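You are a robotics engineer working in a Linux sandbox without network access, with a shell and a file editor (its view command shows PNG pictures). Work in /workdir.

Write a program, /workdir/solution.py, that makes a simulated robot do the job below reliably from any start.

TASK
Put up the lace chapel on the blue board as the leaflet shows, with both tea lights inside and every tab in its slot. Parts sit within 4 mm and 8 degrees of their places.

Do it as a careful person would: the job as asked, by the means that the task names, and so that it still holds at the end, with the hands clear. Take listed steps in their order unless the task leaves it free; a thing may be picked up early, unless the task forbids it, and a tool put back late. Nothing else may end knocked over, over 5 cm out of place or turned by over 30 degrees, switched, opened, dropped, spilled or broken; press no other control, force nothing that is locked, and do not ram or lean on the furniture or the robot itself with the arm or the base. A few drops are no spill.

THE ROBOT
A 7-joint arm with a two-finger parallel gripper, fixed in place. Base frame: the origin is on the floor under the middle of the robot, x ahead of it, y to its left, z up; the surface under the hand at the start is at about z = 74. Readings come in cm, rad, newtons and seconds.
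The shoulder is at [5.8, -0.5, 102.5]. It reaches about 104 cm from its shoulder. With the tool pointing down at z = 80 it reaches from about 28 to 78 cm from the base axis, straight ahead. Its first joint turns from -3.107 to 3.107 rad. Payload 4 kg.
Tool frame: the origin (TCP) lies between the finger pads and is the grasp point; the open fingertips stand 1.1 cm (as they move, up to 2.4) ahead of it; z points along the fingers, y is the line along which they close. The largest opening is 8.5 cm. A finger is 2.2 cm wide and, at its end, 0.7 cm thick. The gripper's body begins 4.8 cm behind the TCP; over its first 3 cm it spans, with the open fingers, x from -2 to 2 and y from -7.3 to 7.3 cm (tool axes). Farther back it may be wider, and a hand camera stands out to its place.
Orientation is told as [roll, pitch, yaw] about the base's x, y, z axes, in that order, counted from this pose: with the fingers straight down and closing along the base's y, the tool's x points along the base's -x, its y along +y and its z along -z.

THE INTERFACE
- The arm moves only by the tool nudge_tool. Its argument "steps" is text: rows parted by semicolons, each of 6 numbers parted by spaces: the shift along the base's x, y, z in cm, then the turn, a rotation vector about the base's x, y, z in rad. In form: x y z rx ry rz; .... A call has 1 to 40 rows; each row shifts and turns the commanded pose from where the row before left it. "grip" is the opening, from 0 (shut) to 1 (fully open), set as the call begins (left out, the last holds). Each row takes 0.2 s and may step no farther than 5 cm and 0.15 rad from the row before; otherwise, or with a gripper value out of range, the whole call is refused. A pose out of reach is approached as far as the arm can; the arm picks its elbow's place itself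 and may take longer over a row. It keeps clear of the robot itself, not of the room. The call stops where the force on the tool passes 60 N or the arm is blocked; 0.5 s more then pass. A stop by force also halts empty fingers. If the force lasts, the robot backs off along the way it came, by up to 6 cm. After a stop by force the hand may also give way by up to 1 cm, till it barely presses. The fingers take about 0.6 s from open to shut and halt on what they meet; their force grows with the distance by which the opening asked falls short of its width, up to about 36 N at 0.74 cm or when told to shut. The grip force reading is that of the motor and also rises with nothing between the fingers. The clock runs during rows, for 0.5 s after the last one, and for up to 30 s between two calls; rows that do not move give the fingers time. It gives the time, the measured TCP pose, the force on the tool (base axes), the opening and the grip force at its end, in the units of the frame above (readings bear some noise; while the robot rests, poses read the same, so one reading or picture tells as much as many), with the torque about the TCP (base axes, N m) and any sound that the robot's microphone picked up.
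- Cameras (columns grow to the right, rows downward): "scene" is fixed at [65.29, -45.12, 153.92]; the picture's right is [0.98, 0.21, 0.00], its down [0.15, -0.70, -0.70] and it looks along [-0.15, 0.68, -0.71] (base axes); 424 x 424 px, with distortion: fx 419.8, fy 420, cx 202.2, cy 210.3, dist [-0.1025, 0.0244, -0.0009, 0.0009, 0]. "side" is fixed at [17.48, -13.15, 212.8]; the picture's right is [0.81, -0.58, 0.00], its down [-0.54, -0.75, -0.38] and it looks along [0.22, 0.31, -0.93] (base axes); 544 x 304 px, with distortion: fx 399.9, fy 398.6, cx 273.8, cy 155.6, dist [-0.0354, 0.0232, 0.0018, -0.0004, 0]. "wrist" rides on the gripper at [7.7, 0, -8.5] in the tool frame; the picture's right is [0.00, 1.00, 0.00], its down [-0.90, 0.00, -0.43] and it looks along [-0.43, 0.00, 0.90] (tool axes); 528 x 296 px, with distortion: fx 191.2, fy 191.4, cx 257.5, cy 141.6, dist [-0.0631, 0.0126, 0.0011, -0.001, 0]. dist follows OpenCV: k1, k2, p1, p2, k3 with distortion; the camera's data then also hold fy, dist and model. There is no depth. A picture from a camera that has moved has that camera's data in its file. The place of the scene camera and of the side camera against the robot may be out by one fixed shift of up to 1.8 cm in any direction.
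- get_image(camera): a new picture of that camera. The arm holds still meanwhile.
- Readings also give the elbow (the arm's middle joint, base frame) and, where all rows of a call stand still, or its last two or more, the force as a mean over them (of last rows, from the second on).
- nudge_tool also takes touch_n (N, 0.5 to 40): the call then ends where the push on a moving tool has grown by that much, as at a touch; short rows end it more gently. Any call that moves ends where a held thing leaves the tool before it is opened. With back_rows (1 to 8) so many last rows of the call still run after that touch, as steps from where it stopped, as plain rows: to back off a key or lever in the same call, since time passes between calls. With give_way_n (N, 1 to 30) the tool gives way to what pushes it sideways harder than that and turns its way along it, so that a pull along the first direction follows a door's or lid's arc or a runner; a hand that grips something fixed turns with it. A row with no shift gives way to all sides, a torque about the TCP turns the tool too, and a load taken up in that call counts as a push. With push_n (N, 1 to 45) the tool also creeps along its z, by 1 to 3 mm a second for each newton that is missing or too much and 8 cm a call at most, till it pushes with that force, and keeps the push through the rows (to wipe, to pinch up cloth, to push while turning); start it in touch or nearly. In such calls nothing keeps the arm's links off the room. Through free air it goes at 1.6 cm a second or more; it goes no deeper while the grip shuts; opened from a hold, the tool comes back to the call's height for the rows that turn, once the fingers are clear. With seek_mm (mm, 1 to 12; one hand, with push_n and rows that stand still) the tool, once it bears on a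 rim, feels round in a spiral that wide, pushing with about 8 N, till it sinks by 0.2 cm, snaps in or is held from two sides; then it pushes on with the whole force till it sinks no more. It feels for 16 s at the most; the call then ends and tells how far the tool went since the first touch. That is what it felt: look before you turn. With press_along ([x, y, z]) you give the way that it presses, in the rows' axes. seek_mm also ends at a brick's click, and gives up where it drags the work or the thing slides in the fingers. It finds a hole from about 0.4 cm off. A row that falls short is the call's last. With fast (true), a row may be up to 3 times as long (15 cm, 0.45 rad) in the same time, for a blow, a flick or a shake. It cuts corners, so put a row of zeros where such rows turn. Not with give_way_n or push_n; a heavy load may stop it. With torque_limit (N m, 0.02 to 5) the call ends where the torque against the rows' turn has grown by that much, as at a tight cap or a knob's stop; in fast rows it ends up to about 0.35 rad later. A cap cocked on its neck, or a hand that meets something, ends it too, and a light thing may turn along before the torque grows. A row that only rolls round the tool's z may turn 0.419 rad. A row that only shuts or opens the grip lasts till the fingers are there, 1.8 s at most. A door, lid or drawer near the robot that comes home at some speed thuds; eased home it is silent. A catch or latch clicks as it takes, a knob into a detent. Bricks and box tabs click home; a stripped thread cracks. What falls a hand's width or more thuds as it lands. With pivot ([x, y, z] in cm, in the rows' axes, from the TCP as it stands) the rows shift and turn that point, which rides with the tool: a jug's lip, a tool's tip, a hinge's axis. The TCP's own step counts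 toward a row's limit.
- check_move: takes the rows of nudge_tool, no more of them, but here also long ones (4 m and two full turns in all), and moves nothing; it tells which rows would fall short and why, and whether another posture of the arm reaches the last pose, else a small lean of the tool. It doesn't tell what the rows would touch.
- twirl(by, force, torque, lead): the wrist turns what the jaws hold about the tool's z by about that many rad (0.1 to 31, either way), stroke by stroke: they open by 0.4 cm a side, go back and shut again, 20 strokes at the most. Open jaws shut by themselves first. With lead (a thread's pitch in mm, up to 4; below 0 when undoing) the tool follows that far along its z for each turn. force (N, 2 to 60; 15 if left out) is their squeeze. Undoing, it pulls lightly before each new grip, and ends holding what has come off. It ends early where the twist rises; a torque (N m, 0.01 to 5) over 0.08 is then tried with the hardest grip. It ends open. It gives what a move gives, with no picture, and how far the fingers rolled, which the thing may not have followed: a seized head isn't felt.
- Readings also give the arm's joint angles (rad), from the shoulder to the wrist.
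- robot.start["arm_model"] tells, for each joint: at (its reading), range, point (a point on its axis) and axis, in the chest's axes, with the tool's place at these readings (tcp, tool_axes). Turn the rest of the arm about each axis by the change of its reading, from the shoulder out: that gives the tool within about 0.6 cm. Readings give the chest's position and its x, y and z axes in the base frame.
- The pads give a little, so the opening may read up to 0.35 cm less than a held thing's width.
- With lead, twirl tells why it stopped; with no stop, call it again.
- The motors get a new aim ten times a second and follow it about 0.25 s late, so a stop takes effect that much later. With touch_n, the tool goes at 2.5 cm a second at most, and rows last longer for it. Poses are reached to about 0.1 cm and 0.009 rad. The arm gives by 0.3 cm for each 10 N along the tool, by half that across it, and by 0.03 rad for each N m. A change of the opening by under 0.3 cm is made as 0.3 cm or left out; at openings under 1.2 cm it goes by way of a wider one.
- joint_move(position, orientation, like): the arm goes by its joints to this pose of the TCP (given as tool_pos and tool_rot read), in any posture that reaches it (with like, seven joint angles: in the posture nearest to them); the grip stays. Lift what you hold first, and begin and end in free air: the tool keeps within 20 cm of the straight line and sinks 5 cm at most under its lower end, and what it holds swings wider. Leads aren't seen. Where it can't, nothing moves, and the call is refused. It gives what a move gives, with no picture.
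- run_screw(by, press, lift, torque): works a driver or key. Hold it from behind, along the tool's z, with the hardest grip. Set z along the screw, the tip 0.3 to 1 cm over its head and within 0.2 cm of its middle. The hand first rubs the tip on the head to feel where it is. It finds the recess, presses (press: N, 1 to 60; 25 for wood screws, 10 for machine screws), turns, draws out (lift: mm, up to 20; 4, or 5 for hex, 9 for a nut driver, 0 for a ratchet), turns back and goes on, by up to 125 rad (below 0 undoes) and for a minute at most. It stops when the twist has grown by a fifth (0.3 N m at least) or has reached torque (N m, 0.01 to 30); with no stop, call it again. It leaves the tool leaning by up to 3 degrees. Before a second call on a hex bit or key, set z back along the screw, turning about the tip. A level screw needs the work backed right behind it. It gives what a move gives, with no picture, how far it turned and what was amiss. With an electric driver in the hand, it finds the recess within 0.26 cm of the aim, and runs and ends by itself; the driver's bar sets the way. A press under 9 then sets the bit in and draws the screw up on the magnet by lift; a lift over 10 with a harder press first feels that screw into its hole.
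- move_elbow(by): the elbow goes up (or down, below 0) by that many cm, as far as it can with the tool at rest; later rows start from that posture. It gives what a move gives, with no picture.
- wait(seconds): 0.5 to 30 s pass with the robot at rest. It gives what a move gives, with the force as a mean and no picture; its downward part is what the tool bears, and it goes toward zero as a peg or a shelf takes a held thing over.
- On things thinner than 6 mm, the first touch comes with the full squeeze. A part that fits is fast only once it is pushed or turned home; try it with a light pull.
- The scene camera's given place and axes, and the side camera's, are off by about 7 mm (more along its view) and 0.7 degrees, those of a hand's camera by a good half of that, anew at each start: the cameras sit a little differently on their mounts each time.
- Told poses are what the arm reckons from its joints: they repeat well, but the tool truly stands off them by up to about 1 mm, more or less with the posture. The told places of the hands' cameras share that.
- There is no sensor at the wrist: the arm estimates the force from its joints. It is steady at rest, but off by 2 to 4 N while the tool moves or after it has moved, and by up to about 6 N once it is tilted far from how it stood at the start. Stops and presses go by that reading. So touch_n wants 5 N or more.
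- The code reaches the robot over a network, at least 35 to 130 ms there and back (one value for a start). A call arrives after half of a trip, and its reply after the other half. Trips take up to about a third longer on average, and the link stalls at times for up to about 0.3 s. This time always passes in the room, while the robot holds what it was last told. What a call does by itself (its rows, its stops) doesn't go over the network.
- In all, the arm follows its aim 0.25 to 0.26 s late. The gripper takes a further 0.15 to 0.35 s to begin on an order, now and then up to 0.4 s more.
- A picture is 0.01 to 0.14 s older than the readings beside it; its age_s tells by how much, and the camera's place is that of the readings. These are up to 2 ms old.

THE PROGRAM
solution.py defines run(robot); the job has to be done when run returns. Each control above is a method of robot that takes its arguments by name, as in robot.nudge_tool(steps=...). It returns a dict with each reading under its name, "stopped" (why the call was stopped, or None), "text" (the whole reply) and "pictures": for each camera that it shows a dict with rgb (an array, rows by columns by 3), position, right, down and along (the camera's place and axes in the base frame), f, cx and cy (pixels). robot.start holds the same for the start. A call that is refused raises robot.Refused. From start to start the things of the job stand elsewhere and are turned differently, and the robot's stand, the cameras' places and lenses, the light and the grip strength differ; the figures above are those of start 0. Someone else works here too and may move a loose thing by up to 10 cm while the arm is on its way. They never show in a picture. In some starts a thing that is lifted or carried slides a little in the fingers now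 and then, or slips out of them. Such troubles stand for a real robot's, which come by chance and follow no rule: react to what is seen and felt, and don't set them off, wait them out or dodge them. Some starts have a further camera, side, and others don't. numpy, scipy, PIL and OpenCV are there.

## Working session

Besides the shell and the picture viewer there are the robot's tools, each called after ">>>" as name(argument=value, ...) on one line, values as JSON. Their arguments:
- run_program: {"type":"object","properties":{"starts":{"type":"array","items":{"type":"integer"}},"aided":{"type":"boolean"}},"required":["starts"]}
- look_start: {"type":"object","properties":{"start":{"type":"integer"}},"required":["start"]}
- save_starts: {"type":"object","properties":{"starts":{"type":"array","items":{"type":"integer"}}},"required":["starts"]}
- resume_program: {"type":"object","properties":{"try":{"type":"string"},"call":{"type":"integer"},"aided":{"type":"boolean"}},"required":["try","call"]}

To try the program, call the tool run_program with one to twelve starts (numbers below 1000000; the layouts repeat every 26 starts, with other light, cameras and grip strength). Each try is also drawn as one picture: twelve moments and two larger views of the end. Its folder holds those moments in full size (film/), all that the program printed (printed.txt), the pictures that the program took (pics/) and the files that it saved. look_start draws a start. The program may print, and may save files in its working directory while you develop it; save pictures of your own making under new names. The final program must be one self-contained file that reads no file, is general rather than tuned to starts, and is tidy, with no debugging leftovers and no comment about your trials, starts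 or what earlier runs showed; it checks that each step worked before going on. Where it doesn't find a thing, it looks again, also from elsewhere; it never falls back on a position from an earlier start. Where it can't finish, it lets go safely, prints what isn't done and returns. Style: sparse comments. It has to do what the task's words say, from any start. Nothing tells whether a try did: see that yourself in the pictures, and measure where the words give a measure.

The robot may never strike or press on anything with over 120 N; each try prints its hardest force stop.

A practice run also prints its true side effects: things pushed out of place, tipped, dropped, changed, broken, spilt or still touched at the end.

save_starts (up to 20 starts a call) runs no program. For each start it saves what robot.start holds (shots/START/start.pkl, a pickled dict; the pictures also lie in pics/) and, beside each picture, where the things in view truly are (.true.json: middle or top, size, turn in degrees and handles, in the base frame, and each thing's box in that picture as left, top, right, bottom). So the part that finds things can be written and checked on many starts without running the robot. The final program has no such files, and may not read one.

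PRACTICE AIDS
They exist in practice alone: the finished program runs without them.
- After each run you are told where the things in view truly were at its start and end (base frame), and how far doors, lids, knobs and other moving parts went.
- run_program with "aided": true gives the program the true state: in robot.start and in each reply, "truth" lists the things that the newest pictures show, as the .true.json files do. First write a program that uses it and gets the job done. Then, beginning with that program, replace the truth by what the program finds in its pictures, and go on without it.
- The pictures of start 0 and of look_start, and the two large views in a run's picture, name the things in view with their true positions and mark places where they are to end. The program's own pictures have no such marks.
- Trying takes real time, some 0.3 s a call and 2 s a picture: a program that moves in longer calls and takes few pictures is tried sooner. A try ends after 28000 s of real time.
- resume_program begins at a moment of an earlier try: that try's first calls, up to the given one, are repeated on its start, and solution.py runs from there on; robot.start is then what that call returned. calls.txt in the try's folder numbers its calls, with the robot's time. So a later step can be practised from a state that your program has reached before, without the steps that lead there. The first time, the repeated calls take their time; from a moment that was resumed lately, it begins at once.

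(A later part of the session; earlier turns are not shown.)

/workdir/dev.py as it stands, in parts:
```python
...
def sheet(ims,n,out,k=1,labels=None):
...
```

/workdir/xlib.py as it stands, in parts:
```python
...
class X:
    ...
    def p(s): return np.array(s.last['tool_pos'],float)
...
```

>>> run_program(starts=[0,2,3,4], aided=true)

```text
start 0: the program ran to its end; ended at 189 s after 227 calls; force stops 0; side effects: none; picture: runs/010_start0/film.png
truly, at the start (base frame, cm): blue slotted board middle [55.3, 22.1, 75.1], turned -136.0 degrees; lace fence middle [28.5, 31.1, 76.8], turned -41.0 degrees; lace fence middle [31.0, 34.0, 76.8], turned -41.0 degrees; lace fence middle [33.4, 36.9, 76.8], turned -41.0 degrees; lace fence middle [35.9, 39.7, 76.8], turned -41.0 degrees; tall lace wall middle [38.5, 42.7, 81.1], turned -41.0 degrees; tall lace wall middle [41.0, 45.5, 81.1], turned -41.0 degrees; tall lace wall middle [43.5, 48.4, 81.1], turned -41.0 degrees; tall lace wall middle [46.0, 51.3, 81.1], turned -41.0 degrees; lace fir middle [69.6, -2.6, 79.2], turned -20.0 degrees; lace fir middle [70.9, 1.0, 79.2], turned -20.0 degrees; lace fir middle [72.2, 4.5, 79.2], turned -20.0 degrees; long lace wall middle [73.5, 8.1, 77.9], turned -20.0 degrees; long lace wall middle [74.7, 11.7, 77.9], turned -20.0 degrees; lace gable middle [76.0, 15.3, 79.9], turned -20.0 degrees; lace gable middle [77.3, 18.9, 79.9], turned -20.0 degrees
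truly, at the end (base frame, cm): blue slotted board middle [55.3, 22.1, 75.1], turned -136.0 degrees; lace fence middle [28.5, 31.1, 76.8], turned -41.0 degrees; lace fence middle [31.0, 34.0, 76.8], turned -41.0 degrees; lace fence middle [33.4, 36.9, 76.8], turned -41.0 degrees; lace fence middle [35.9, 39.7, 76.8], turned -41.0 degrees; tall lace wall middle [38.5, 42.7, 81.1], turned -41.0 degrees; tall lace wall middle [41.0, 45.5, 81.1], turned -41.0 degrees; tall lace wall middle [43.5, 48.4, 81.1], turned -41.0 degrees; tall lace wall middle [46.0, 51.3, 81.1], turned -41.0 degrees; lace fir middle [69.6, -2.6, 79.2], turned -20.0 degrees; lace fir middle [70.9, 1.0, 79.2], turned -20.0 degrees; lace fir middle [72.2, 4.5, 79.2], turned -20.0 degrees; long lace wall middle [73.5, 8.1, 77.9], turned -20.0 degrees; long lace wall middle [74.7, 11.7, 77.9], turned -20.0 degrees; lace gable middle [76.0, 15.3, 79.9], turned -20.0 degrees; lace gable middle [77.3, 18.9, 79.9], turned -20.0 degrees
| 0.89:-0.04 F0 | 0.63:-0.04 F0 | 0.40:-0.09 F1 | -0.00:-0.07 F1
fence 0.1 dx -0.04 True 1.38:0.08 F1 | 1.17:0.07 F1 | 0.98:0.06 F1 | 0.86:0.04 F0 | 0.64:0.03 F0 | 0.44:0.02 F0 | -0.01:0.06 F-0
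fence -0.1 dx 0.02 True 1.32:-0.15 F-0 | 1.18:-0.15 F0 | 0.99:-0.11 F1 | 0.90:-0.10 F1 | 0.70:-0.10 F1 | 0.33:-0.10 F1 | -0.00:-0.08 F1
fence 0.15 dx -0.06 True 1.32:0.15 F1 | 1.12:0.17 F1 | 1.02:0.14 F1 | 0.84:0.10 F1 | 0.75:0.09 F1 | 0.39:0.12 F2 | -0.06:0.07 F2
fence -0.15 dx 0.04 True 1.40:-0.15 F0 | 1.11:-0.12 F0 | 0.99:-0.16 F0 | 0.90:-0.14 F0 | 0.68:-0.16 F1 | 0.43:-0.13 F1 | -0.02:-0.14 F-0
fence 0.2 dx 0.01 True 1.39:0.21 F0 | 1.18:0.22 F0 | 0.98:0.22 F1 | 0.86:0.23 F1 | 0.73:0.23 F1 | 0.40:0.23 F1 | -0.06:0.19 F1
fence -0.2 dx -0.00 True 1.39:-0.22 F-0 | 1.12:-0.28 F-1 | 1.02:-0.26 F-0 | 0.88:-0.24 F-0 | 0.68:-0.22 F-0 | 0.41:-0.23 F0 | -0.01:-0.26 F1
fence 0 dx -0.01 True 1.38:0.01 F0 | 1.13:0.03 F1 | 1.02:0.03 F1 | 0.81:0.02 F1 | 0.71:0.02 F2 | 0.40:0.04 F2 | 0.03:0.08 F1
open tip err -10.23 -12.14 -3.79 rot 244   8 -855 F  -2.2   0.6   0.6 M -0.14  0.22  0.00 1.48
shut tip err -9.46 -11.37 -3.55 rot 244   8 -855 F  -2.4  -1.2  -0.1 M -0.37  0.20 -0.05 0.0
tall 0 dx 0.04 True 1.43:0.10 F0 | 1.17:0.03 F-0 | 0.95:0.04 F0 | 0.87:0.04 F0 | 0.76:0.04 F0 | 0.36:0.06 F1 | -0.03:-0.00 F0
tall 0.06 dx 0.02 True 1.36:0.12 F0 | 1.14:0.10 F0 | 1.02:0.11 F0 | 0.82:0.07 F1 | 0.74:0.09 F1 | 0.38:0.11 F0 | -0.00:0.11 F1
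tall -0.06 dx -0.03 True 1.40:-0.01 F-0 | 1.13:-0.07 F0 | 1.04:-0.06 F0 | 0.82:-0.08 F1 | 0.74:-0.06 F0 | 0.33:-0.05 F0 | 0.02:-0.05 F-0
tall 0.1 dx 0.00 True 1.43:0.11 F0 | 1.12:0.12 F-0 | 1.02:0.11 F-0 | 0.89:0.10 F-0 | 0.67:0.12 F0 | 0.32:0.11 F0 | 0.05:0.14 F1
tall -0.1 dx -0.10 True 1.39:-0.12 F0 | 1.13:-0.11 F0 | 1.02:-0.10 F0 | 0.81:-0.12 F-0 | 0.72:-0.12 F-0 | 0.37:-0.14 F0 | 0.02:-0.11 F0
tall 0.15 dx -0.04 True 1.35:0.12 F-0 | 1.12:0.10 F-0 | 1.04:0.09 F-0 | 0.89:0.11 F0 | 0.67:0.12 F-0 | 0.35:0.10 F-1 | 0.04:0.10 F-0
tall -0.15 dx 0.00 True 1.41:-0.17 F0 | 1.16:-0.11 F0 | 0.94:-0.15 F0 | 0.82:-0.13 F0 | 0.73:-0.15 F0 | 0.40:-0.14 F-1 | -0.03:-0.13 F-1
tall 0.2 dx -0.02 True 1.40:0.21 F0 | 1.15:0.23 F0 | 1.00:0.23 F0 | 0.88:0.23 F1 | 0.64:0.21 F1 | 0.44:0.23 F2 | -0.02:0.23 F2
tall -0.2 dx 0.01 True 1.37:-0.20 F0 | 1.16:-0.21 F0 | 1.05:-0.20 F0 | 0.81:-0.20 F1 | 0.73:-0.20 F1 | 0.37:-0.18 F1 | 0.03:-0.14 F1
tall 0 dx -0.06 True 1.38:-0.06 F-0 | 1.17:-0.05 F-0 | 0.96:-0.03 F-0 | 0.87:-0.05 F-1 | 0.72:-0.07 F-0 | 0.40:-0.06 F-0 | -0.07:-0.04 F-1

start 2: the program ran to its end; ended at 273 s after 304 calls; force stops 0; side effects: none; picture: runs/010_start2/film.png
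truly, at the start (base frame, cm): blue slotted board middle [61.3, 10.5, 75.1], turned -123.0 degrees; lace fence middle [30.3, 21.8, 76.8], turned -45.0 degrees; lace fence middle [33.0, 24.5, 76.8], turned -45.0 degrees; lace fence middle [35.7, 27.2, 76.8], turned -45.0 degrees; lace fence middle [38.4, 29.9, 76.8], turned -45.0 degrees; tall lace wall middle [41.2, 32.7, 81.1], turned -45.0 degrees; tall lace wall middle [43.9, 35.4, 81.1], turned -45.0 degrees; tall lace wall middle [46.5, 38.1, 81.1], turned -45.0 degrees; tall lace wall middle [49.2, 40.7, 81.1], turned -45.0 degrees; lace fir middle [65.6, -16.3, 79.2], turned -50.0 degrees; lace fir middle [68.5, -13.8, 79.2], turned -50.0 degrees; lace fir middle [71.4, -11.4, 79.2], turned -50.0 degrees; long lace wall middle [74.3, -8.9, 77.9], turned -50.0 degrees; long lace wall middle [77.2, -6.5, 77.9], turned -50.0 degrees; lace gable middle [80.1, -4.0, 79.9], turned -50.0 degrees; lace gable middle [83.0, -1.6, 79.9], turned -50.0 degrees
truly, at the end (base frame, cm): blue slotted board middle [61.3, 10.5, 75.1], turned -123.0 degrees; lace fence middle [30.4, 22.0, 76.8], turned -45.0 degrees; lace fence middle [33.0, 24.7, 76.8], turned -45.0 degrees; lace fence middle [35.7, 27.4, 76.8], turned -45.0 degrees; lace fence middle [38.4, 30.1, 76.8], turned -45.0 degrees; tall lace wall middle [41.2, 32.9, 81.1], turned -45.0 degrees; tall lace wall middle [43.7, 35.5, 81.1], turned -45.0 degrees; tall lace wall middle [46.4, 38.1, 81.1], turned -45.0 degrees; tall lace wall middle [49.1, 40.8, 81.1], turned -45.0 degrees; lace fir middle [65.6, -16.3, 79.2], turned -50.0 degrees; lace fir middle [68.5, -13.8, 79.2], turned -50.0 degrees; lace fir middle [71.4, -11.4, 79.2], turned -50.0 degrees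; long lace wall middle [74.3, -8.9, 77.9], turned -50.0 degrees; long lace wall middle [77.2, -6.5, 77.9], turned -50.0 degrees; lace gable middle [80.1, -4.0, 79.9], turned -50.0 degrees; lace gable middle [83.0, -1.6, 79.9], turned -50.0 degrees
-0 | 1.05:0.00 F-0 | 0.81:0.01 F0 | 0.73:0.01 F0 | 0.40:0.01 F-1 | -0.06:0.00 F-0
fence -0.2 dx 0.03 False 1.41:-0.19 F0 | 1.13:-0.20 F1 | 1.13:-0.19 F3 | 1.13:-0.23 F11
fence 0 dx 0.03 False 1.38:0.01 F0 | 1.10:-0.02 F0 | 1.00:0.00 F-0 | 0.96:-0.01 F1 | 0.94:-0.01 F6
fence 0 dx 0.01 True 1.36:0.02 F-0 | 1.12:0.01 F0 | 1.02:0.02 F1 | 0.83:0.01 F1 | 0.72:0.01 F1 | 0.36:0.02 F-0 | 0.05:0.02 F0
fence 0 dx -0.01 True 1.38:-0.01 F1 | 1.18:-0.01 F0 | 0.94:-0.03 F1 | 0.96:-0.04 F1 | 0.63:-0.07 F0 | 0.42:-0.06 F-0 | -0.03:-0.04 F-0
open tip err -0.05 -0.05 -0.10 rot   2  -1   1 F  -0.4  -1.5   1.0 M -0.19  0.11  0.10 1.48
shut tip err -0.04  0.07  0.04 rot  -4  -0   1 F  -0.1  -0.1   0.3 M -0.42 -0.03  0.08 0.24
tall 0 dx 0.05 True 1.30:-0.06 F1 | 1.22:-0.04 F0 | 0.96:-0.04 F1 | 0.82:-0.04 F1 | 0.74:-0.03 F1 | 0.40:-0.03 F2 | -0.00:-0.01 F2
tall 0.06 dx 0.05 False 1.33:0.14 F1 | 1.13:0.12 F3 | 1.13:0.12 F4 | 1.13:0.08 F10
tall 0 dx 0.03 True 1.31:0.04 F-0 | 1.09:0.04 F0 | 1.12:0.04 F0 | 0.79:0.01 F1 | 0.68:-0.03 F1 | 0.43:-0.01 F1 | -0.00:0.01 F2
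tall -0.06 dx 0.00 True 1.38:-0.01 F-0 | 1.15:-0.05 F-0 | 0.92:-0.03 F0 | 0.91:-0.03 F0 | 0.68:-0.04 F0 | 0.38:-0.04 F0 | 0.02:-0.04 F0
tall 0.1 dx 0.03 False 1.35:0.17 F-0 | 1.12:0.16 F1 | 1.11:0.15 F2 | 1.11:0.11 F8
tall 0 dx -0.06 True 1.40:-0.02 F1 | 1.12:0.08 F-0 | 1.04:0.04 F-0 | 0.80:0.02 F-0 | 0.71:-0.00 F0 | 0.35:0.03 F0 | 0.07:0.02 F-0
tall -0.1 dx 0.01 True 1.26:-0.03 F0 | 1.21:-0.03 F0 | 0.97:-0.02 F-0 | 0.90:-0.05 F-0 | 0.67:-0.00 F-0 | 0.41:-0.03 F0 | 0.01:-0.02 F-0
tall 0.15 dx -0.07 True 1.34:0.11 F-0 | 1.19:0.13 F-0 | 0.98:0.07 F-1 | 0.91:0.06 F0 | 0.69:0.05 F-0 | 0.36:0.06 F0 | 0.03:0.05 F1
tall -0.15 dx 0.04 False 1.31:-0.14 F-0 | 1.20:-0.14 F0 | 0.97:-0.12 F0 | 0.97:-0.17 F3 | 0.97:-0.17 F8
tall 0 dx -0.01 True 1.30:0.02 F0 | 1.22:-0.01 F0 | 0.98:-0.02 F0 | 0.86:-0.01 F-0 | 0.65:-0.02 F0 | 0.42:-0.02 F-0 | -0.00:0.00 F1
tall 0.2 dx 0.05 False 1.37:0.22 F-0 | 1.14:0.21 F-0 | 1.04:0.20 F0 | 1.01:0.13 F4 | 1.00:0.12 F10
tall 0 dx 0.01 True 1.40:-0.01 F0 | 1.16:-0.01 F0 | 0.97:-0.01 F0 | 0.79:0.01 F1 | 0.80:0.02 F1 | 0.34:-0.03 F0 | -0.01:-0.01 F1
tall -0.2 dx 0.10 False 1.33:-0.20 F0 | 1.06:-0.18 F1 | 1.11:-0.20 F1 | 0.99:-0.21 F4 | 1.01:-0.32 F10
tall 0 dx -0.02 True 1.37:0.00 F0 | 1.11:0.02 F-0 | 1.05:0.02 F-0 | 0.77:-0.00 F-1 | 0.70:0.01 F-0 | 0.41:0.00 F-0 | 0.04:0.01 F-0
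tall 0 dx 0.01 True 1.32:-0.06 F1 | 1.16:-0.05 F1 | 1.02:-0.06 F1 | 0.80:-0.04 F1 | 0.73:-0.01 F1 | 0.40:-0.04 F1 | -0.03:-0.06 F1

start 3: the program ran to its end; ended at 210 s after 235 calls; force stops 2, the hardest at 67 N; side effects: none; picture: runs/010_start3/film.png
truly, at the start (base frame, cm): blue slotted board middle [49.2, 28.7, 75.1], turned -65.0 degrees; lace fence middle [24.2, 39.3, 76.8], turned -45.0 degrees; lace fence middle [26.9, 42.0, 76.8], turned -45.0 degrees; lace fence middle [29.6, 44.7, 76.8], turned -45.0 degrees; lace fence middle [32.3, 47.4, 76.8], turned -45.0 degrees; tall lace wall middle [35.1, 50.1, 81.1], turned -45.0 degrees; tall lace wall middle [37.8, 52.8, 81.1], turned -45.0 degrees; tall lace wall middle [40.5, 55.5, 81.1], turned -45.0 degrees; tall lace wall middle [43.2, 58.2, 81.1], turned -45.0 degrees; lace fir middle [61.8, 4.4, 79.2], turned -48.0 degrees; lace fir middle [64.6, 7.0, 79.2], turned -48.0 degrees; lace fir middle [67.4, 9.6, 79.2], turned -48.0 degrees; long lace wall middle [70.2, 12.1, 77.9], turned -48.0 degrees; long lace wall middle [73.0, 14.7, 77.9], turned -48.0 degrees; lace gable middle [75.9, 17.2, 79.9], turned -48.0 degrees; lace gable middle [78.7, 19.8, 79.9], turned -48.0 degrees
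truly, at the end (base frame, cm): blue slotted board middle [49.2, 28.7, 75.1], turned -65.0 degrees; lace fence middle [22.8, 38.1, 76.8], turned -45.0 degrees; lace fence middle [25.5, 40.8, 76.8], turned -45.0 degrees; lace fence middle [28.2, 43.4, 76.8], turned -45.0 degrees; lace fence middle [30.9, 46.1, 76.8], turned -45.0 degrees; tall lace wall middle [33.7, 48.8, 81.1], turned -45.0 degrees; tall lace wall middle [36.2, 51.3, 81.1], turned -45.0 degrees; tall lace wall middle [39.1, 54.1, 81.1], turned -45.0 degrees; tall lace wall middle [41.8, 56.8, 81.1], turned -45.0 degrees; lace fir middle [61.8, 4.4, 79.2], turned -48.0 degrees; lace fir middle [64.6, 7.0, 79.2], turned -48.0 degrees; lace fir middle [67.4, 9.6, 79.2], turned -48.0 degrees; long lace wall middle [70.2, 12.1, 77.9], turned -48.0 degrees; long lace wall middle [73.0, 14.7, 77.9], turned -48.0 degrees; lace gable middle [75.9, 17.2, 79.9], turned -48.0 degrees; lace gable middle [78.7, 19.8, 79.9], turned -48.0 degrees
-0 | 0.73:-0.00 F-1 | 0.39:-0.01 F-1 | -0.01:0.01 F1
fence -0.1 dx 0.04 True 1.39:-0.14 F1 | 1.16:-0.06 F0 | 0.98:-0.03 F1 | 0.97:-0.03 F3 | 0.51:-0.10 F0 | 0.43:-0.11 F1 | -0.00:-0.12 F1
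fence 0.15 dx 0.04 False 1.35:0.12 F1 | 1.13:0.14 F0 | 1.13:0.14 F2 | 1.12:0.15 F8
fence 0 dx 0.09 True 1.40:-0.06 F1 | 1.17:-0.03 F-0 | 1.00:-0.03 F-0 | 0.74:-0.01 F1 | 0.77:-0.01 F0 | 0.44:-0.02 F0 | -0.02:-0.11 F2
stopped in row 1: the held thing left the tool; the commanded pose is now the measured one
fence -0.15 dx 0.00 False 2.75:0.26 F26
fence 0 dx -0.04 False 2.75:0.27 F28
stopped in row 1: the force on the tool passed its limit at 62 N (the readings are from after the stop); the commanded pose is now the measured one
stopped in row 1: the force on the tool passed its limit at 67 N (the readings are from after the stop); the commanded pose is now the measured one
fence 0 dx 0.03 False 2.80:0.42 F-27 | 2.73:0.69 F0 | 2.50:1.01 F-32 | 2.28:1.22 F-8 | 2.28:1.23 F22
fence 0 dx 0.01 False 2.23:0.90 F15
open tip err  0.19  1.15 -2.42 rot -42   7   5 F  -1.7  -1.1 -30.9 M -0.74  0.04  0.01 1.59
shut tip err  0.21  1.33 -2.36 rot -52   5  -2 F  -2.1  -0.3 -36.9 M -0.52  0.16  0.07 0.0
tall 0 dx 0.10 True 1.39:0.03 F-1 | 1.18:-0.01 F-1 | 0.97:0.02 F-0 | 0.88:0.01 F-0 | 0.63:-0.00 F1 | 0.45:-0.00 F1 | 0.10:0.07 F3
tall 0.06 dx 0.04 True 1.36:0.04 F-0 | 1.07:0.07 F0 | 1.00:0.06 F0 | 0.88:0.04 F1 | 0.66:0.03 F1 | 0.44:0.06 F1 | 0.01:0.02 F2
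tall -0.06 dx 0.04 True 1.32:-0.06 F1 | 1.09:-0.04 F1 | 1.02:-0.02 F1 | 0.89:-0.03 F0 | 0.68:-0.06 F1 | 0.34:-0.06 F2 | 0.05:-0.07 F2
tall 0.1 dx 0.03 True 1.39:0.15 F-1 | 1.03:0.09 F-0 | 1.10:0.12 F-0 | 0.78:0.13 F0 | 0.78:0.12 F0 | 0.32:0.09 F0 | 0.02:0.07 F1
tall -0.1 dx -0.03 True 1.29:-0.08 F1 | 1.16:-0.08 F1 | 1.04:-0.06 F1 | 0.81:-0.06 F1 | 0.68:-0.06 F2 | 0.43:-0.06 F2 | -0.05:-0.06 F1
tall 0.15 dx 0.06 True 1.31:0.14 F1 | 1.16:0.18 F1 | 0.93:0.20 F2 | 0.90:0.24 F1 | 0.73:0.24 F1 | 0.34:0.16 F2 | -0.01:0.17 F2
tall -0.15 dx 0.03 True 1.29:-0.15 F1 | 1.21:-0.13 F1 | 0.98:-0.16 F1 | 0.91:-0.15 F-0 | 0.64:-0.16 F0 | 0.53:-0.15 F1 | -0.04:-0.13 F2
tall 0.2 dx 0.07 True 1.23:0.15 F0 | 1.19:0.17 F0 | 0.98:0.19 F1 | 0.92:0.17 F1 | 0.65:0.18 F0 | 0.56:0.23 F3 | 0.50:0.45 F11
tall -0.2 dx 0.09 True 1.36:-0.16 F-1 | 1.05:-0.22 F-1 | 1.08:-0.20 F-1 | 0.85:-0.19 F0 | 0.66:-0.17 F0 | 0.40:-0.27 F-1 | 0.06:-0.23 F1
tall 0 dx 0.04 True 1.28:-0.01 F0 | 1.19:-0.02 F0 | 0.92:-0.03 F1 | 0.96:-0.01 F1 | 0.63:-0.02 F0 | 0.41:0.00 F-0 | -0.00:-0.02 F0

start 4: the program ran to its end; ended at 261 s after 304 calls; force stops 0; side effects: none; picture: runs/010_start4/film.png
truly, at the start (base frame, cm): blue slotted board middle [49.7, -22.7, 75.1], turned 177.0 degrees; lace fence middle [32.1, -5.9, 76.8], turned -83.0 degrees; lace fence middle [35.9, -5.5, 76.8], turned -83.0 degrees; lace fence middle [39.7, -5.0, 76.8], turned -83.0 degrees; lace fence middle [43.4, -4.5, 76.8], turned -83.0 degrees; tall lace wall middle [47.3, -4.0, 81.1], turned -83.0 degrees; tall lace wall middle [51.1, -3.5, 81.1], turned -83.0 degrees; tall lace wall middle [54.9, -3.1, 81.1], turned -83.0 degrees; tall lace wall middle [58.6, -2.6, 81.1], turned -83.0 degrees; lace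 fir middle [35.6, -58.9, 79.2], turned -70.0 degrees; lace fir middle [39.2, -57.6, 79.2], turned -70.0 degrees; lace fir middle [42.7, -56.3, 79.2], turned -70.0 degrees; long lace wall middle [46.3, -55.0, 77.9], turned -70.0 degrees; long lace wall middle [49.9, -53.6, 77.9], turned -70.0 degrees; lace gable middle [53.4, -52.3, 79.9], turned -70.0 degrees; lace gable middle [57.0, -51.0, 79.9], turned -70.0 degrees
truly, at the end (base frame, cm): blue slotted board middle [49.7, -22.7, 75.1], turned 177.0 degrees; lace fence middle [32.0, -6.0, 76.8], turned -83.0 degrees; lace fence middle [35.8, -5.5, 76.8], turned -83.0 degrees; lace fence middle [39.5, -5.1, 76.8], turned -83.0 degrees; lace fence middle [43.3, -4.6, 76.8], turned -83.0 degrees; tall lace wall middle [46.9, -4.2, 81.1], turned -83.0 degrees; tall lace wall middle [50.8, -3.7, 81.1], turned -83.0 degrees; tall lace wall middle [54.6, -3.2, 81.1], turned -83.0 degrees; tall lace wall middle [58.4, -2.7, 81.1], turned -83.0 degrees; lace fir middle [35.6, -58.9, 79.2], turned -70.0 degrees; lace fir middle [39.2, -57.6, 79.2], turned -70.0 degrees; lace fir middle [42.7, -56.3, 79.2], turned -70.0 degrees; long lace wall middle [46.3, -55.0, 77.9], turned -70.0 degrees; long lace wall middle [49.9, -53.6, 77.9], turned -70.0 degrees; lace gable middle [53.4, -52.3, 79.9], turned -70.0 degrees; lace gable middle [57.0, -51.0, 79.9], turned -70.0 degrees
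 dx 0.05 False 1.38:-0.17 F-0 | 1.14:-0.24 F1 | 1.02:-0.23 F0 | 0.95:-0.25 F4 | 0.95:-0.28 F8
fence 0 dx -0.01 False 1.34:0.02 F1 | 1.21:-0.10 F0 | 0.96:-0.11 F1 | 0.96:-0.13 F4 | 0.95:-0.15 F9
fence 0 dx 0.05 True 1.38:0.06 F0 | 1.15:-0.03 F1 | 1.06:-0.03 F0 | 0.78:-0.02 F0 | 0.71:-0.02 F0 | 0.43:-0.01 F0 | -0.04:0.02 F-0
fence 0 dx -0.06 True 1.27:0.02 F0 | 1.14:0.01 F0 | 1.05:0.03 F0 | 0.85:0.04 F1 | 0.72:-0.01 F1 | 0.37:0.03 F1 | -0.05:-0.01 F1
open tip err -0.03  0.05  0.13 rot  -4   0  -2 F   3.5   1.3   1.5 M  0.04 -0.62  0.10 1.48
shut tip err -0.03  0.17  0.16 rot -11   0  -2 F   3.4   2.7   1.3 M -0.09 -0.61  0.07 0.23
tall 0 dx 0.04 True 1.41:-0.04 F0 | 1.10:-0.04 F-0 | 0.98:-0.05 F-0 | 0.90:-0.01 F-0 | 0.66:-0.03 F-0 | 0.48:-0.02 F0 | 0.01:-0.03 F1
tall 0.06 dx -0.01 True 1.27:0.03 F0 | 1.17:0.05 F1 | 1.07:0.07 F1 | 0.82:0.01 F2 | 0.71:0.02 F2 | 0.37:0.01 F1 | 0.03:0.01 F-0
tall -0.06 dx 0.00 False 1.42:-0.08 F0 | 1.10:-0.09 F0 | 1.10:-0.10 F2 | 1.10:-0.13 F6 | 1.10:-0.16 F14
tall 0 dx -0.03 True 1.37:0.01 F1 | 1.15:-0.00 F1 | 0.93:0.01 F1 | 0.94:0.00 F1 | 0.63:0.01 F1 | 0.46:0.00 F0 | -0.04:0.02 F0
tall 0.1 dx 0.02 True 1.39:0.12 F-0 | 1.11:0.08 F0 | 1.01:0.05 F0 | 0.90:0.05 F0 | 0.69:0.04 F-0 | 0.35:0.03 F-0 | 0.06:0.04 F-1
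tall -0.1 dx 0.04 False 1.36:-0.04 F0 | 1.10:-0.04 F1 | 1.08:-0.10 F2 | 1.07:-0.15 F7
tall 0 dx -0.01 True 1.35:0.02 F-0 | 1.14:0.03 F-0 | 1.05:-0.00 F-1 | 0.83:-0.01 F-0 | 0.71:-0.00 F-0 | 0.38:0.01 F-1 | -0.02:-0.01 F-2
tall 0.15 dx -0.01 False 1.32:0.21 F2 | 1.22:0.15 F1 | 1.11:0.12 F4 | 1.11:0.07 F10
tall 0 dx 0.04 True 1.33:-0.05 F0 | 1.18:-0.04 F0 | 0.95:-0.03 F1 | 0.86:-0.02 F1 | 0.75:-0.03 F1 | 0.40:-0.03 F1 | -0.02:0.00 F1
tall -0.15 dx 0.03 False 1.36:-0.13 F0 | 1.12:-0.17 F0 | 1.12:-0.17 F2 | 1.12:-0.22 F9
tall 0 dx 0.02 True 1.32:-0.04 F-1 | 1.17:-0.03 F-0 | 0.95:-0.00 F0 | 0.94:-0.03 F2 | 0.61:-0.01 F-0 | 0.41:-0.01 F-1 | -0.00:-0.01 F-1
tall 0.2 dx 0.03 False 1.36:0.23 F-0 | 1.16:0.23 F0 | 1.12:0.18 F3 | 1.11:0.14 F8
tall 0 dx 0.03 True 1.40:0.05 F0 | 1.13:0.01 F-1 | 1.03:0.01 F-0 | 0.93:-0.03 F2 | 0.56:0.02 F-1 | 0.37:0.00 F-1 | 0.03:0.02 F-1
tall -0.2 dx 0.07 False 1.28:-0.24 F-1 | 1.17:-0.24 F-1 | 1.09:-0.28 F2 | 1.09:-0.30 F6 | 1.09:-0.37 F14
tall 0 dx -0.01 True 1.32:-0.03 F-1 | 1.24:-0.01 F-1 | 0.96:-0.03 F-1 | 0.84:-0.03 F-1 | 0.70:-0.01 F-1 | 0.38:-0.01 F-1 | 0.04:0.02 F0
tall 0 dx 0.03 True 1.36:-0.06 F-0 | 1.14:-0.07 F0 | 1.07:-0.06 F0 | 0.85:-0.04 F1 | 0.71:-0.06 F2 | 0.33:-0.04 F2 | 0.01:-0.03 F2
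```

```bash
cd /workdir; head -12 runs/010_start0/printed.txt; grep -n -i "stopped\|sound" runs/010_*/printed.txt; head -22 runs/010_start2/printed.txt; head -12 runs/010_start3/printed.txt; head -22 runs/010_start4/printed.txt; sed -n 1,12p runs/010_start0/calls.txt | cut -c1-250; grep -n -i "reach\|short\|blocked" runs/010_start0/calls.txt | cut -c1-300
```

```text
jm [0.368 0.219 0.    1.231 0.    1.692 0.   ] [0.367, 0.218, 0.003, 1.232, -0.002, 1.689, 0.005] 7.7 None
open tip err -14.94 -15.87 -5.72 rot 326  12 -1142 F  -1.7  -2.4  -1.5 M -0.57  0.19 -0.17 1.44
shut tip err -13.16 -14.06 -5.03 rot 326  12 -1142 F  -1.0  -1.8  -0.6 M -0.51  0.02 -0.04 0.0
fence 0 dx -0.08 True 1.33:-0.03 F0 | 1.20:-0.01 F-0 | 0.96:-0.03 F-0 | 0.89:-0.02 F-1 | 0.67:-0.01 F0 | 0.41:-0.01 F1 | -0.02:-0.04 F1
fence 0.06 dx -0.02 True 1.36:0.13 F-1 | 1.10:0.15 F-1 | 1.05:0.13 F-1 | 0.82:0.11 F-2 | 0.72:0.12 F-2 | 0.39:0.09 F-1 | 0.01:0.11 F-1
fence -0.06 dx -0.02 True 1.35:-0.09 F0 | 1.16:-0.07 F0 | 1.00:-0.05 F1 | 0.89:-0.04 F0 | 0.63:-0.04 F0 | 0.40:-0.09 F1 | -0.00:-0.07 F1
fence 0.1 dx -0.04 True 1.38:0.08 F1 | 1.17:0.07 F1 | 0.98:0.06 F1 | 0.86:0.04 F0 | 0.64:0.03 F0 | 0.44:0.02 F0 | -0.01:0.06 F-0
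fence -0.1 dx 0.02 True 1.32:-0.15 F-0 | 1.18:-0.15 F0 | 0.99:-0.11 F1 | 0.90:-0.10 F1 | 0.70:-0.10 F1 | 0.33:-0.10 F1 | -0.00:-0.08 F1
fence 0.15 dx -0.06 True 1.32:0.15 F1 | 1.12:0.17 F1 | 1.02:0.14 F1 | 0.84:0.10 F1 | 0.75:0.09 F1 | 0.39:0.12 F2 | -0.06:0.07 F2
fence -0.15 dx 0.04 True 1.40:-0.15 F0 | 1.11:-0.12 F0 | 0.99:-0.16 F0 | 0.90:-0.14 F0 | 0.68:-0.16 F1 | 0.43:-0.13 F1 | -0.02:-0.14 F-0
fence 0.2 dx 0.01 True 1.39:0.21 F0 | 1.18:0.22 F0 | 0.98:0.22 F1 | 0.86:0.23 F1 | 0.73:0.23 F1 | 0.40:0.23 F1 | -0.06:0.19 F1
fence -0.2 dx -0.00 True 1.39:-0.22 F-0 | 1.12:-0.28 F-1 | 1.02:-0.26 F-0 | 0.88:-0.24 F-0 | 0.68:-0.22 F-0 | 0.41:-0.23 F0 | -0.01:-0.26 F1
runs/010_start3/printed.txt:15:stopped in row 1: the held thing left the tool; the commanded pose is now the measured one
runs/010_start3/printed.txt:18:stopped in row 1: the force on the tool passed its limit at 62 N (the readings are from after the stop); the commanded pose is now the measured one
runs/010_start3/printed.txt:19:stopped in row 1: the force on the tool passed its limit at 67 N (the readings are from after the stop); the commanded pose is now the measured one
jm [0.553 0.358 0.    0.993 0.    1.791 0.   ] [0.565, 0.358, 0.031, 0.991, -0.016, 1.792, 0.016] 7.9 None
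open tip err -0.07  0.04  0.00 rot   0   0   1 F   0.7  -1.0  -0.3 M -0.16 -0.16 -0.06 1.48
shut tip err -0.06  0.02 -0.03 rot   2   0   1 F   0.9  -1.6  -0.6 M -0.14 -0.16 -0.05 0.24
fence 0 dx 0.01 True 1.35:0.01 F0 | 1.11:-0.03 F0 | 1.04:-0.03 F1 | 0.83:-0.03 F0 | 0.75:-0.06 F1 | 0.36:-0.04 F1 | 0.03:-0.02 F-0
fence 0.06 dx -0.01 True 1.46:0.04 F0 | 1.15:0.02 F1 | 0.90:0.03 F1 | 0.91:0.04 F1 | 0.71:0.04 F1 | 0.41:0.03 F1 | -0.02:0.01 F1
fence -0.06 dx 0.01 False 1.41:-0.06 F0 | 1.15:-0.08 F1 | 1.15:-0.10 F3 | 1.15:-0.13 F10
fence 0 dx -0.06 True 1.33:0.01 F-0 | 1.13:-0.01 F-0 | 1.03:0.01 F-0 | 0.83:-0.00 F-1 | 0.73:-0.04 F-0 | 0.37:0.02 F-1 | 0.03:-0.01 F0
fence 0.1 dx -0.07 True 1.36:0.14 F-0 | 1.16:0.16 F-0 | 1.11:0.13 F1 | 0.73:0.10 F0 | 0.73:0.12 F0 | 0.38:0.21 F-0 | -0.03:0.23 F-0
fence -0.1 dx 0.09 False 1.38:-0.19 F-1 | 1.15:-0.21 F0 | 1.11:-0.26 F2 | 1.11:-0.27 F10
fence 0 dx -0.01 True 1.34:0.09 F-0 | 1.22:0.01 F0 | 0.97:0.01 F1 | 0.86:0.01 F1 | 0.64:0.01 F1 | 0.44:0.01 F2 | 0.01:0.04 F2
fence 0.15 dx 0.01 False 1.34:0.11 F-0 | 1.21:0.15 F-0 | 1.12:0.08 F3 | 1.12:0.07 F10
fence 0 dx -0.03 True 1.39:0.01 F0 | 1.10:-0.02 F-0 | 1.01:-0.03 F0 | 0.88:-0.01 F0 | 0.67:-0.01 F1 | 0.39:-0.02 F1 | 0.04:-0.00 F-0
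fence -0.15 dx 0.01 False 1.32:-0.13 F-0 | 1.10:-0.17 F1 | 1.08:-0.21 F2 | 1.08:-0.22 F6 | 1.08:-0.24 F16
fence 0 dx 0.01 True 1.38:0.02 F0 | 1.13:-0.01 F1 | 1.03:-0.01 F1 | 0.83:-0.04 F1 | 0.75:-0.04 F1 | 0.38:0.01 F1 | -0.00:-0.03 F1
fence 0.2 dx 0.02 False 1.33:0.26 F-0 | 1.13:0.25 F-1 | 1.08:0.23 F1 | 1.08:0.21 F7
fence 0 dx 0.04 True 1.36:-0.01 F-1 | 1.17:0.01 F-0 | 1.05:0.00 F-0 | 0.81:0.01 F0 | 0.73:0.01 F0 | 0.40:0.01 F-1 | -0.06:0.00 F-0
fence -0.2 dx 0.03 False 1.41:-0.19 F0 | 1.13:-0.20 F1 | 1.13:-0.19 F3 | 1.13:-0.23 F11
fence 0 dx 0.03 False 1.38:0.01 F0 | 1.10:-0.02 F0 | 1.00:0.00 F-0 | 0.96:-0.01 F1 | 0.94:-0.01 F6
fence 0 dx 0.01 True 1.36:0.02 F-0 | 1.12:0.01 F0 | 1.02:0.02 F1 | 0.83:0.01 F1 | 0.72:0.01 F1 | 0.36:0.02 F-0 | 0.05:0.02 F0
fence 0 dx -0.01 True 1.38:-0.01 F1 | 1.18:-0.01 F0 | 0.94:-0.03 F1 | 0.96:-0.04 F1 | 0.63:-0.07 F0 | 0.42:-0.06 F-0 | -0.03:-0.04 F-0
open tip err -0.05 -0.05 -0.10 rot   2  -1   1 F  -0.4  -1.5   1.0 M -0.19  0.11  0.10 1.48
shut tip err -0.04  0.07  0.04 rot  -4  -0   1 F  -0.1  -0.1   0.3 M -0.42 -0.03  0.08 0.24
jm [0.801 0.242 0.    1.253 0.    1.647 0.   ] [0.813, 0.239, 0.021, 1.255, -0.005, 1.644, 0.009] 7.4 None
open tip err -0.14 -0.03  0.07 rot  -0   2   3 F  -1.1  -0.5   0.9 M -0.28  0.06  0.09 1.48
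shut tip err -0.04 -0.03  0.10 rot  -0   4   3 F  -1.0  -0.3   0.1 M -0.15  0.15  0.01 0.24
fence 0 dx 0.00 True 1.36:0.02 F1 | 1.16:-0.01 F-0 | 0.94:-0.02 F1 | 0.94:-0.01 F1 | 0.63:-0.01 F0 | 0.42:-0.00 F0 | 0.02:0.00 F2
fence 0.06 dx 0.01 False 1.31:0.08 F1 | 1.21:0.09 F1 | 1.12:0.11 F4 | 1.13:0.12 F9
fence 0 dx 0.02 False 1.39:0.06 F1 | 1.17:0.06 F0 | 1.14:0.09 F3 | 1.13:0.10 F9
fence 0 dx -0.04 False 1.36:0.06 F0 | 1.15:0.06 F1 | 1.13:0.09 F2 | 1.12:0.10 F8
fence 0 dx -0.03 True 1.45:-0.01 F-0 | 1.07:0.01 F0 | 1.01:0.01 F-1 | 0.90:0.00 F1 | 0.66:-0.01 F0 | 0.43:-0.02 F1 | 0.01:-0.01 F1
fence -0.06 dx -0.04 True 1.30:-0.08 F1 | 1.21:-0.02 F-0 | 0.99:-0.04 F0 | 0.88:-0.01 F0 | 0.66:-0.04 F0 | 0.45:-0.01 F1 | -0.01:-0.02 F1
fence 0.1 dx -0.00 False 1.38:0.05 F-0 | 1.16:0.06 F2 | 1.15:0.07 F5 | 1.15:0.08 F11
fence 0 dx 0.08 True 1.35:0.01 F-0 | 1.10:-0.03 F-0 | 1.03:-0.03 F0 | 0.83:-0.04 F-0 | 0.73:-0.00 F-1 | 0.39:-0.01 F-1 | -0.01:0.01 F1
fence -0.1 dx 0.04 True 1.39:-0.14 F1 | 1.16:-0.06 F0 | 0.98:-0.03 F1 | 0.97:-0.03 F3 | 0.51:-0.10 F0 | 0.43:-0.11 F1 | -0.00:-0.12 F1
jm [0.146 0.416 0.    1.205 0.    1.521 0.   ] [0.134, 0.417, -0.016, 1.201, 0.003, 1.525, 0.0] 8.1 None
open tip err  0.10  0.07  0.07 rot  -3   0  -2 F   1.6  -1.9   2.4 M -0.64 -0.19 -0.12 1.48
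shut tip err  0.10  0.04  0.05 rot  -3   0  -2 F   1.7  -2.5   2.2 M -0.68 -0.21 -0.08 0.23
fence 0 dx 0.03 True 1.42:0.03 F-0 | 1.15:-0.03 F0 | 1.06:-0.02 F0 | 0.78:-0.01 F0 | 0.67:0.00 F0 | 0.41:-0.01 F1 | 0.01:-0.01 F0
fence 0.06 dx 0.00 True 1.35:0.12 F0 | 1.24:0.05 F1 | 0.99:0.01 F0 | 0.90:0.05 F1 | 0.62:0.06 F0 | 0.42:0.05 F-1 | -0.04:0.08 F-1
fence -0.06 dx 0.04 True 1.38:-0.08 F1 | 1.15:-0.07 F1 | 1.03:-0.06 F1 | 0.82:-0.05 F0 | 0.71:-0.07 F-0 | 0.31:-0.05 F-1 | 0.03:-0.06 F-1
fence 0.1 dx -0.00 True 1.38:0.05 F0 | 1.14:0.04 F1 | 0.94:0.00 F1 | 0.83:0.03 F1 | 0.73:0.03 F1 | 0.40:0.03 F2 | 0.01:0.01 F1
fence -0.1 dx 0.01 False 1.32:-0.01 F-0 | 1.22:-0.07 F-1 | 1.10:-0.12 F3 | 1.10:-0.12 F10
fence 0 dx 0.02 True 1.34:0.06 F-0 | 1.10:-0.03 F0 | 1.00:-0.05 F0 | 0.91:-0.02 F0 | 0.70:0.03 F0 | 0.37:0.03 F-1 | -0.00:0.00 F0
fence 0.15 dx -0.05 True 1.38:0.14 F-0 | 1.14:0.13 F-0 | 1.04:0.09 F0 | 0.94:0.12 F2 | 0.60:0.21 F1 | 0.36:0.18 F0 | 0.04:0.18 F-0
fence -0.15 dx 0.02 False 1.37:-0.12 F0 | 1.14:-0.13 F-0 | 1.08:-0.17 F1 | 1.08:-0.19 F9
fence 0 dx 0.01 False 1.32:-0.06 F-0 | 1.12:-0.10 F-0 | 1.07:-0.11 F1 | 1.07:-0.12 F6
fence 0 dx 0.04 True 1.23:-0.03 F-0 | 1.24:-0.03 F-0 | 0.95:0.04 F-0 | 0.83:-0.02 F0 | 0.74:-0.03 F-0 | 0.39:-0.00 F0 | 0.03:-0.01 F0
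fence 0.2 dx 0.02 False 1.28:0.23 F0 | 1.19:0.22 F-0 | 1.07:0.19 F-1 | 1.04:0.15 F4 | 1.03:0.15 F13
fence 0 dx -0.05 True 1.34:-0.04 F-1 | 1.11:0.02 F-1 | 1.03:-0.01 F0 | 0.85:0.00 F0 | 0.77:-0.01 F-0 | 0.33:-0.01 F0 | 0.07:-0.00 F1
fence -0.2 dx 0.05 False 1.38:-0.17 F-0 | 1.14:-0.24 F1 | 1.02:-0.23 F0 | 0.95:-0.25 F4 | 0.95:-0.28 F8
fence 0 dx -0.01 False 1.34:0.02 F1 | 1.21:-0.10 F0 | 0.96:-0.11 F1 | 0.96:-0.13 F4 | 0.95:-0.15 F9
fence 0 dx 0.05 True 1.38:0.06 F0 | 1.15:-0.03 F1 | 1.06:-0.03 F0 | 0.78:-0.02 F0 | 0.71:-0.02 F0 | 0.43:-0.01 F0 | -0.04:0.02 F-0
fence 0 dx -0.06 True 1.27:0.02 F0 | 1.14:0.01 F0 | 1.05:0.03 F0 | 0.85:0.04 F1 | 0.72:-0.01 F1 | 0.37:0.03 F1 | -0.05:-0.01 F1
open tip err -0.03  0.05  0.13 rot  -4   0  -2 F   3.5   1.3   1.5 M  0.04 -0.62  0.10 1.48
shut tip err -0.03  0.17  0.16 rot -11   0  -2 F   3.4   2.7   1.3 M -0.09 -0.61  0.07 0.23
tall 0 dx 0.04 True 1.41:-0.04 F0 | 1.10:-0.04 F-0 | 0.98:-0.05 F-0 | 0.90:-0.01 F-0 | 0.66:-0.03 F-0 | 0.48:-0.02 F0 | 0.01:-0.03 F1
1 7.7 s joint_move
2 10.4 s nudge_tool
3 10.4 s get_image
4 12.9 s nudge_tool
5 13.0 s get_image
6 14.9 s nudge_tool
7 15.0 s get_image
8 16.9 s nudge_tool
9 16.9 s get_image
10 21.8 s nudge_tool
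11 24.3 s nudge_tool
12 24.4 s get_image
```

View /workdir/runs/010_start0/film.png

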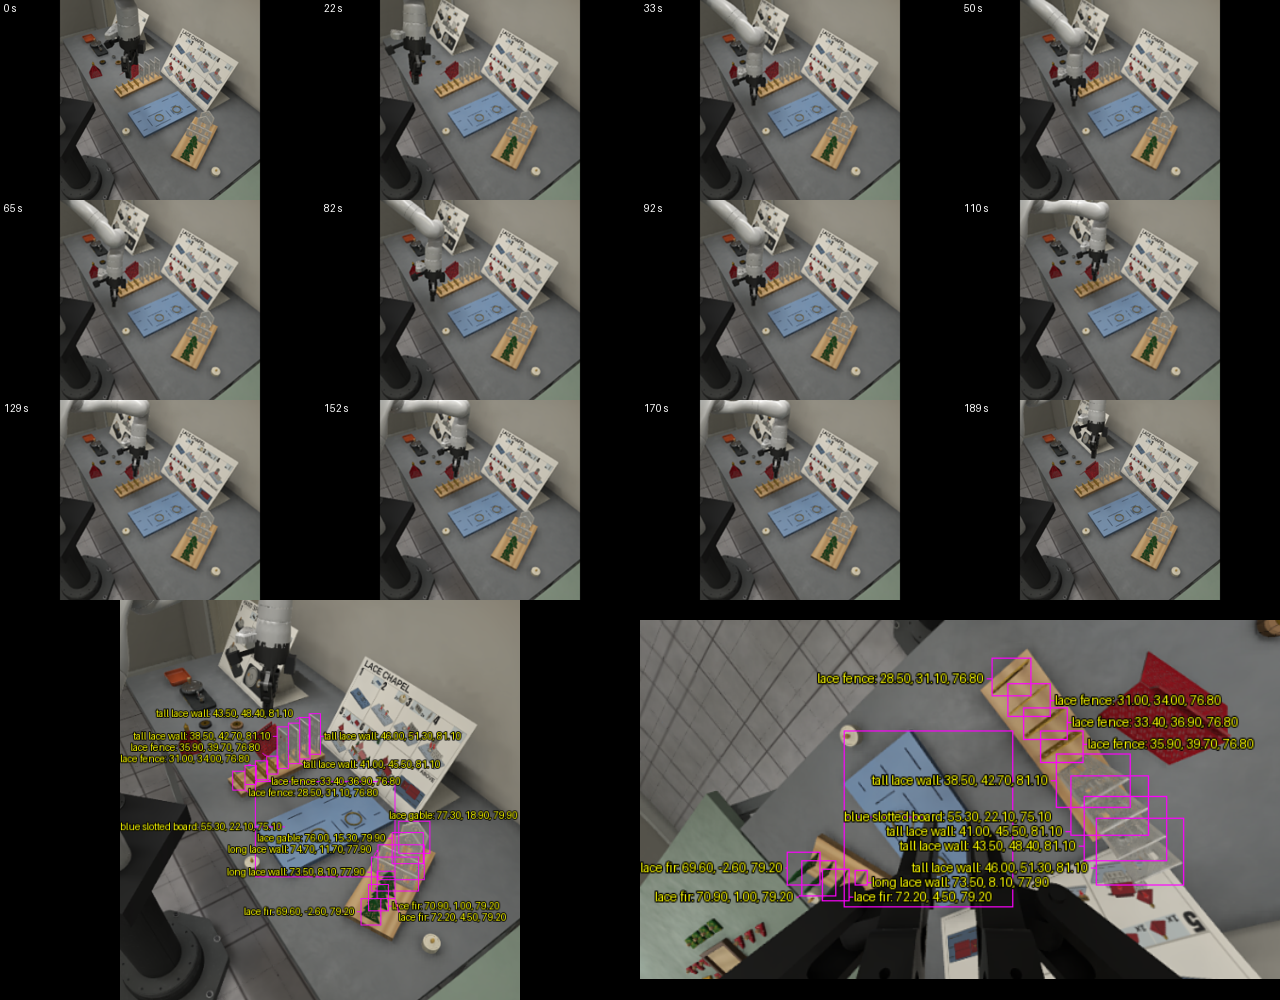

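```bash
cd /workdir && python3 -c "
from dev import *
P=pickle.load(open('runs/010_start3/pics.pkl','rb'))
W=P[4:]
sheet([p['rgb'][60:260,160:360] for p in W[:18]],6,'v/a.png',1.6,[p['tag'] for p in W])
S=[]
for s in (0,2,3,4): S+=[p['rgb'] for p in pickle.load(open(f'runs/010_start{s}/pics.pkl','rb'))[:4]]
sheet(S,4,'v/b.png',.92)
"; sed -n 80,110p runs/010_start3/calls.txt; grep -n -A12 "long" runs/008_start7/printed.txt | cut -c1-220 | head -40
```

```text
80 82.9 s nudge_tool
81 83.0 s get_image
82 84.6 s nudge_tool
83 85.4 s nudge_tool
84 86.1 s nudge_tool
85 86.9 s nudge_tool
86 87.7 s nudge_tool
87 88.5 s nudge_tool
88 89.3 s nudge_tool
89 90.1 s nudge_tool
90 91.7 s nudge_tool
91 91.8 s get_image
92 92.5 s nudge_tool
93 93.3 s nudge_tool
94 94.1 s nudge_tool
95 94.9 s nudge_tool
96 95.7 s nudge_tool
97 96.7 s nudge_tool
98 97.4 s nudge_tool
99 98.2 s nudge_tool
100 99.0 s nudge_tool
101 99.8 s nudge_tool
102 100.6 s nudge_tool
103 101.4 s nudge_tool
104 102.9 s nudge_tool
105 103.7 s nudge_tool
106 105.1 s nudge_tool
107 105.2 s get_image
108 105.8 s nudge_tool
109 106.8 s nudge_tool
110 108.4 s nudge_tool
74:insert fir t 119.1 p [58.12  2.73 83.98] err [ 0.072 -0.073  1.38 ] [0.    0.    0.002] F [-2.3, -0.9, -1.0] M [0.01, -0.42, 0.03] w 0.25 17.9 stopped in row 5: the force on the tool changed by as much as was asked; t
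75-time_s: 119.1
76-tool_pos: [58.12, 2.73, 83.98]
77-tool_rot: [0.0, 0.0, -0.93]
78-force: [-2.3, -0.9, -1.0]
79-moment: [0.01, -0.42, 0.03]
80-grip_width: 0.25
81-finger_force: 17.9
82-joint angles: [0.03, 0.714, -0.033, 1.524, 0.028, 0.908, 2.138]
83-elbow: [33.49, 0.31, 134.29]
84-joints allow a turn about the tool's z of: [6.109, -1.745]
85-chest position: [-0.01, -0.0, 102.48]
86-chest axes: [[1.0, 0.0, 0.0], [0.0, 1.0, 0.0], [0.0, 0.0, 1.0]]
87:stopped in row 5: the force on the tool changed by as much as was asked; the commanded pose now lies on the row's line, as far along as the tool got
88- t 120.9 p [58.13  2.74 83.98] err [0.01 0.01 0.  ] [0. 0. 0.] F [-1.9, -0.6, -0.9] M [0.03, -0.46, 0.03] w 1.99 0.1 None 
89- t 121.6 p [57.99  2.8  86.7 ] err [-0.058 -0.003  0.   ] [0.    0.    0.002] F [-3.0, -2.1, -0.4] M [0.26, -0.45, -0.01] w 1.99 0.0 None 
90- t 123.7 p [ 58.     2.91 103.84] err [-0.048  0.107 -0.16 ] [-0.001  0.002  0.002] F [-3.7, -1.3, 0.6] M [0.04, -0.5, -0.1] w 1.99 0.1 None 
91-jm [0.156 0.819 0.    0.633 0.    1.69  2.054] [0.143, 0.824, -0.035, 0.625, 0.026, 1.695, 2.047] 126.6 None
92- t 128.2 p [67.22  9.59 84.68] err [ 0.02 -0.01  0.08] [-0.    -0.003  0.   ] F [-3.2, -0.5, -0.6] M [0.04, -0.53, -0.08] w 1.99 0.1 None 
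93- t 129.8 p [67.3   9.65 80.69] err [0.1  0.05 0.09] [-0.003  0.     0.002] F [-0.6, 1.1, 1.2] M [-0.07, -0.36, 0.13] w 1.96 0.1 None 
94:long t 131.3 p [67.1   9.58 80.48] err [-0.2  -0.07 -0.21] [ 0.002  0.001 -0.002] F [-5.1, -0.6, -0.3] M [-0.1, -0.33, 0.13] w 0.25 17.4 None 
95- t 133.9 p [67.29  9.59 84.7 ] err [ 0.09 -0.01  0.1 ] [ 0.002 -0.002 -0.002] F [-2.4, -0.5, -0.6] M [0.02, -0.33, -0.18] w 0.25 17.8 None 
96- t 135.7 p [ 67.21   9.56 103.97] err [ 0.01 -0.04 -0.03] [ 0.002 -0.003 -0.004] F [-4.5, -0.5, -0.8] M [0.04, -0.79, 0.07] w 0.25 17.4 None 
97- t 137.6 p [ 44.93   5.01 124.92] err [-0.07  0.01 -0.08] [0.002 0.009 0.004] F [-3.3, -0.1, -0.5] M [0.01, -0.51, 0.01] w 0.25 17.2 None 
98- t 143.8 p [ 51.23 -18.76 147.7 ] err [-0.065 -0.118 -0.042] [-0.003  0.003  0.001] F [-1.3, -2.0, -0.1] M [-0.47, -0.22, 0.27] w 0.25 17.3 None 
99- t 145.0 p [ 50.47 -14.09 141.09] err [ 0.058  0.129 -0.045] [ 0.008 -0.005  0.001] F [-2.1, -3.4, 2.2] M [-0.66, 0.02, 0.41] w 0.25 16.8 None 
100-jm [0.128 0.209 0.    1.127 0.    1.806 1.443] [0.145, 0.209, 0.033, 1.127, -0.01, 1.806, 1.459] 150.3 None
101-jm [0.156 0.819 0.    0.633 0.    1.69  2.054] [0.143, 0.819, -0.031, 0.634, 0.021, 1.688, 2.049] 152.8 None
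102- t 154.3 p [67.24  9.52 84.56] err [ 0.04 -0.08 -0.04] [-0.004  0.001 -0.002] F [-2.4, 0.2, -0.2] M [-0.05, -0.34, -0.04] w 0.25 17.5 None 
103- t 155.1 p [67.31  9.61 82.68] err [0.11 0.01 0.58] [-0.002 -0.005  0.   ] F [-2.6, -1.4, 8.0] M [-0.13, -0.26, -0.01] w 0.25 17.2 None 
104:insert long t 157.8 p [67.27  9.57 80.9 ] err [ 0.07 -0.03  0.4 ] [ 0.003 -0.004 -0.002] F [-3.8, -3.8, 13.1] M [0.13, -0.17, -0.02] w 0.25 17.3 None 
105-time_s: 157.8
106-tool_pos: [67.27, 9.57, 80.9]
107-tool_rot: [0.005, 0.0, -0.934]
108-force: [-3.8, -3.8, 13.1]
109-moment: [0.13, -0.17, -0.02]
110-grip_width: 0.25
111-finger_force: 17.3
112-joint angles: [0.141, 0.953, -0.023, 1.117, 0.017, 1.068, 2.046]
113-elbow: [40.01, 4.28, 126.79]
```

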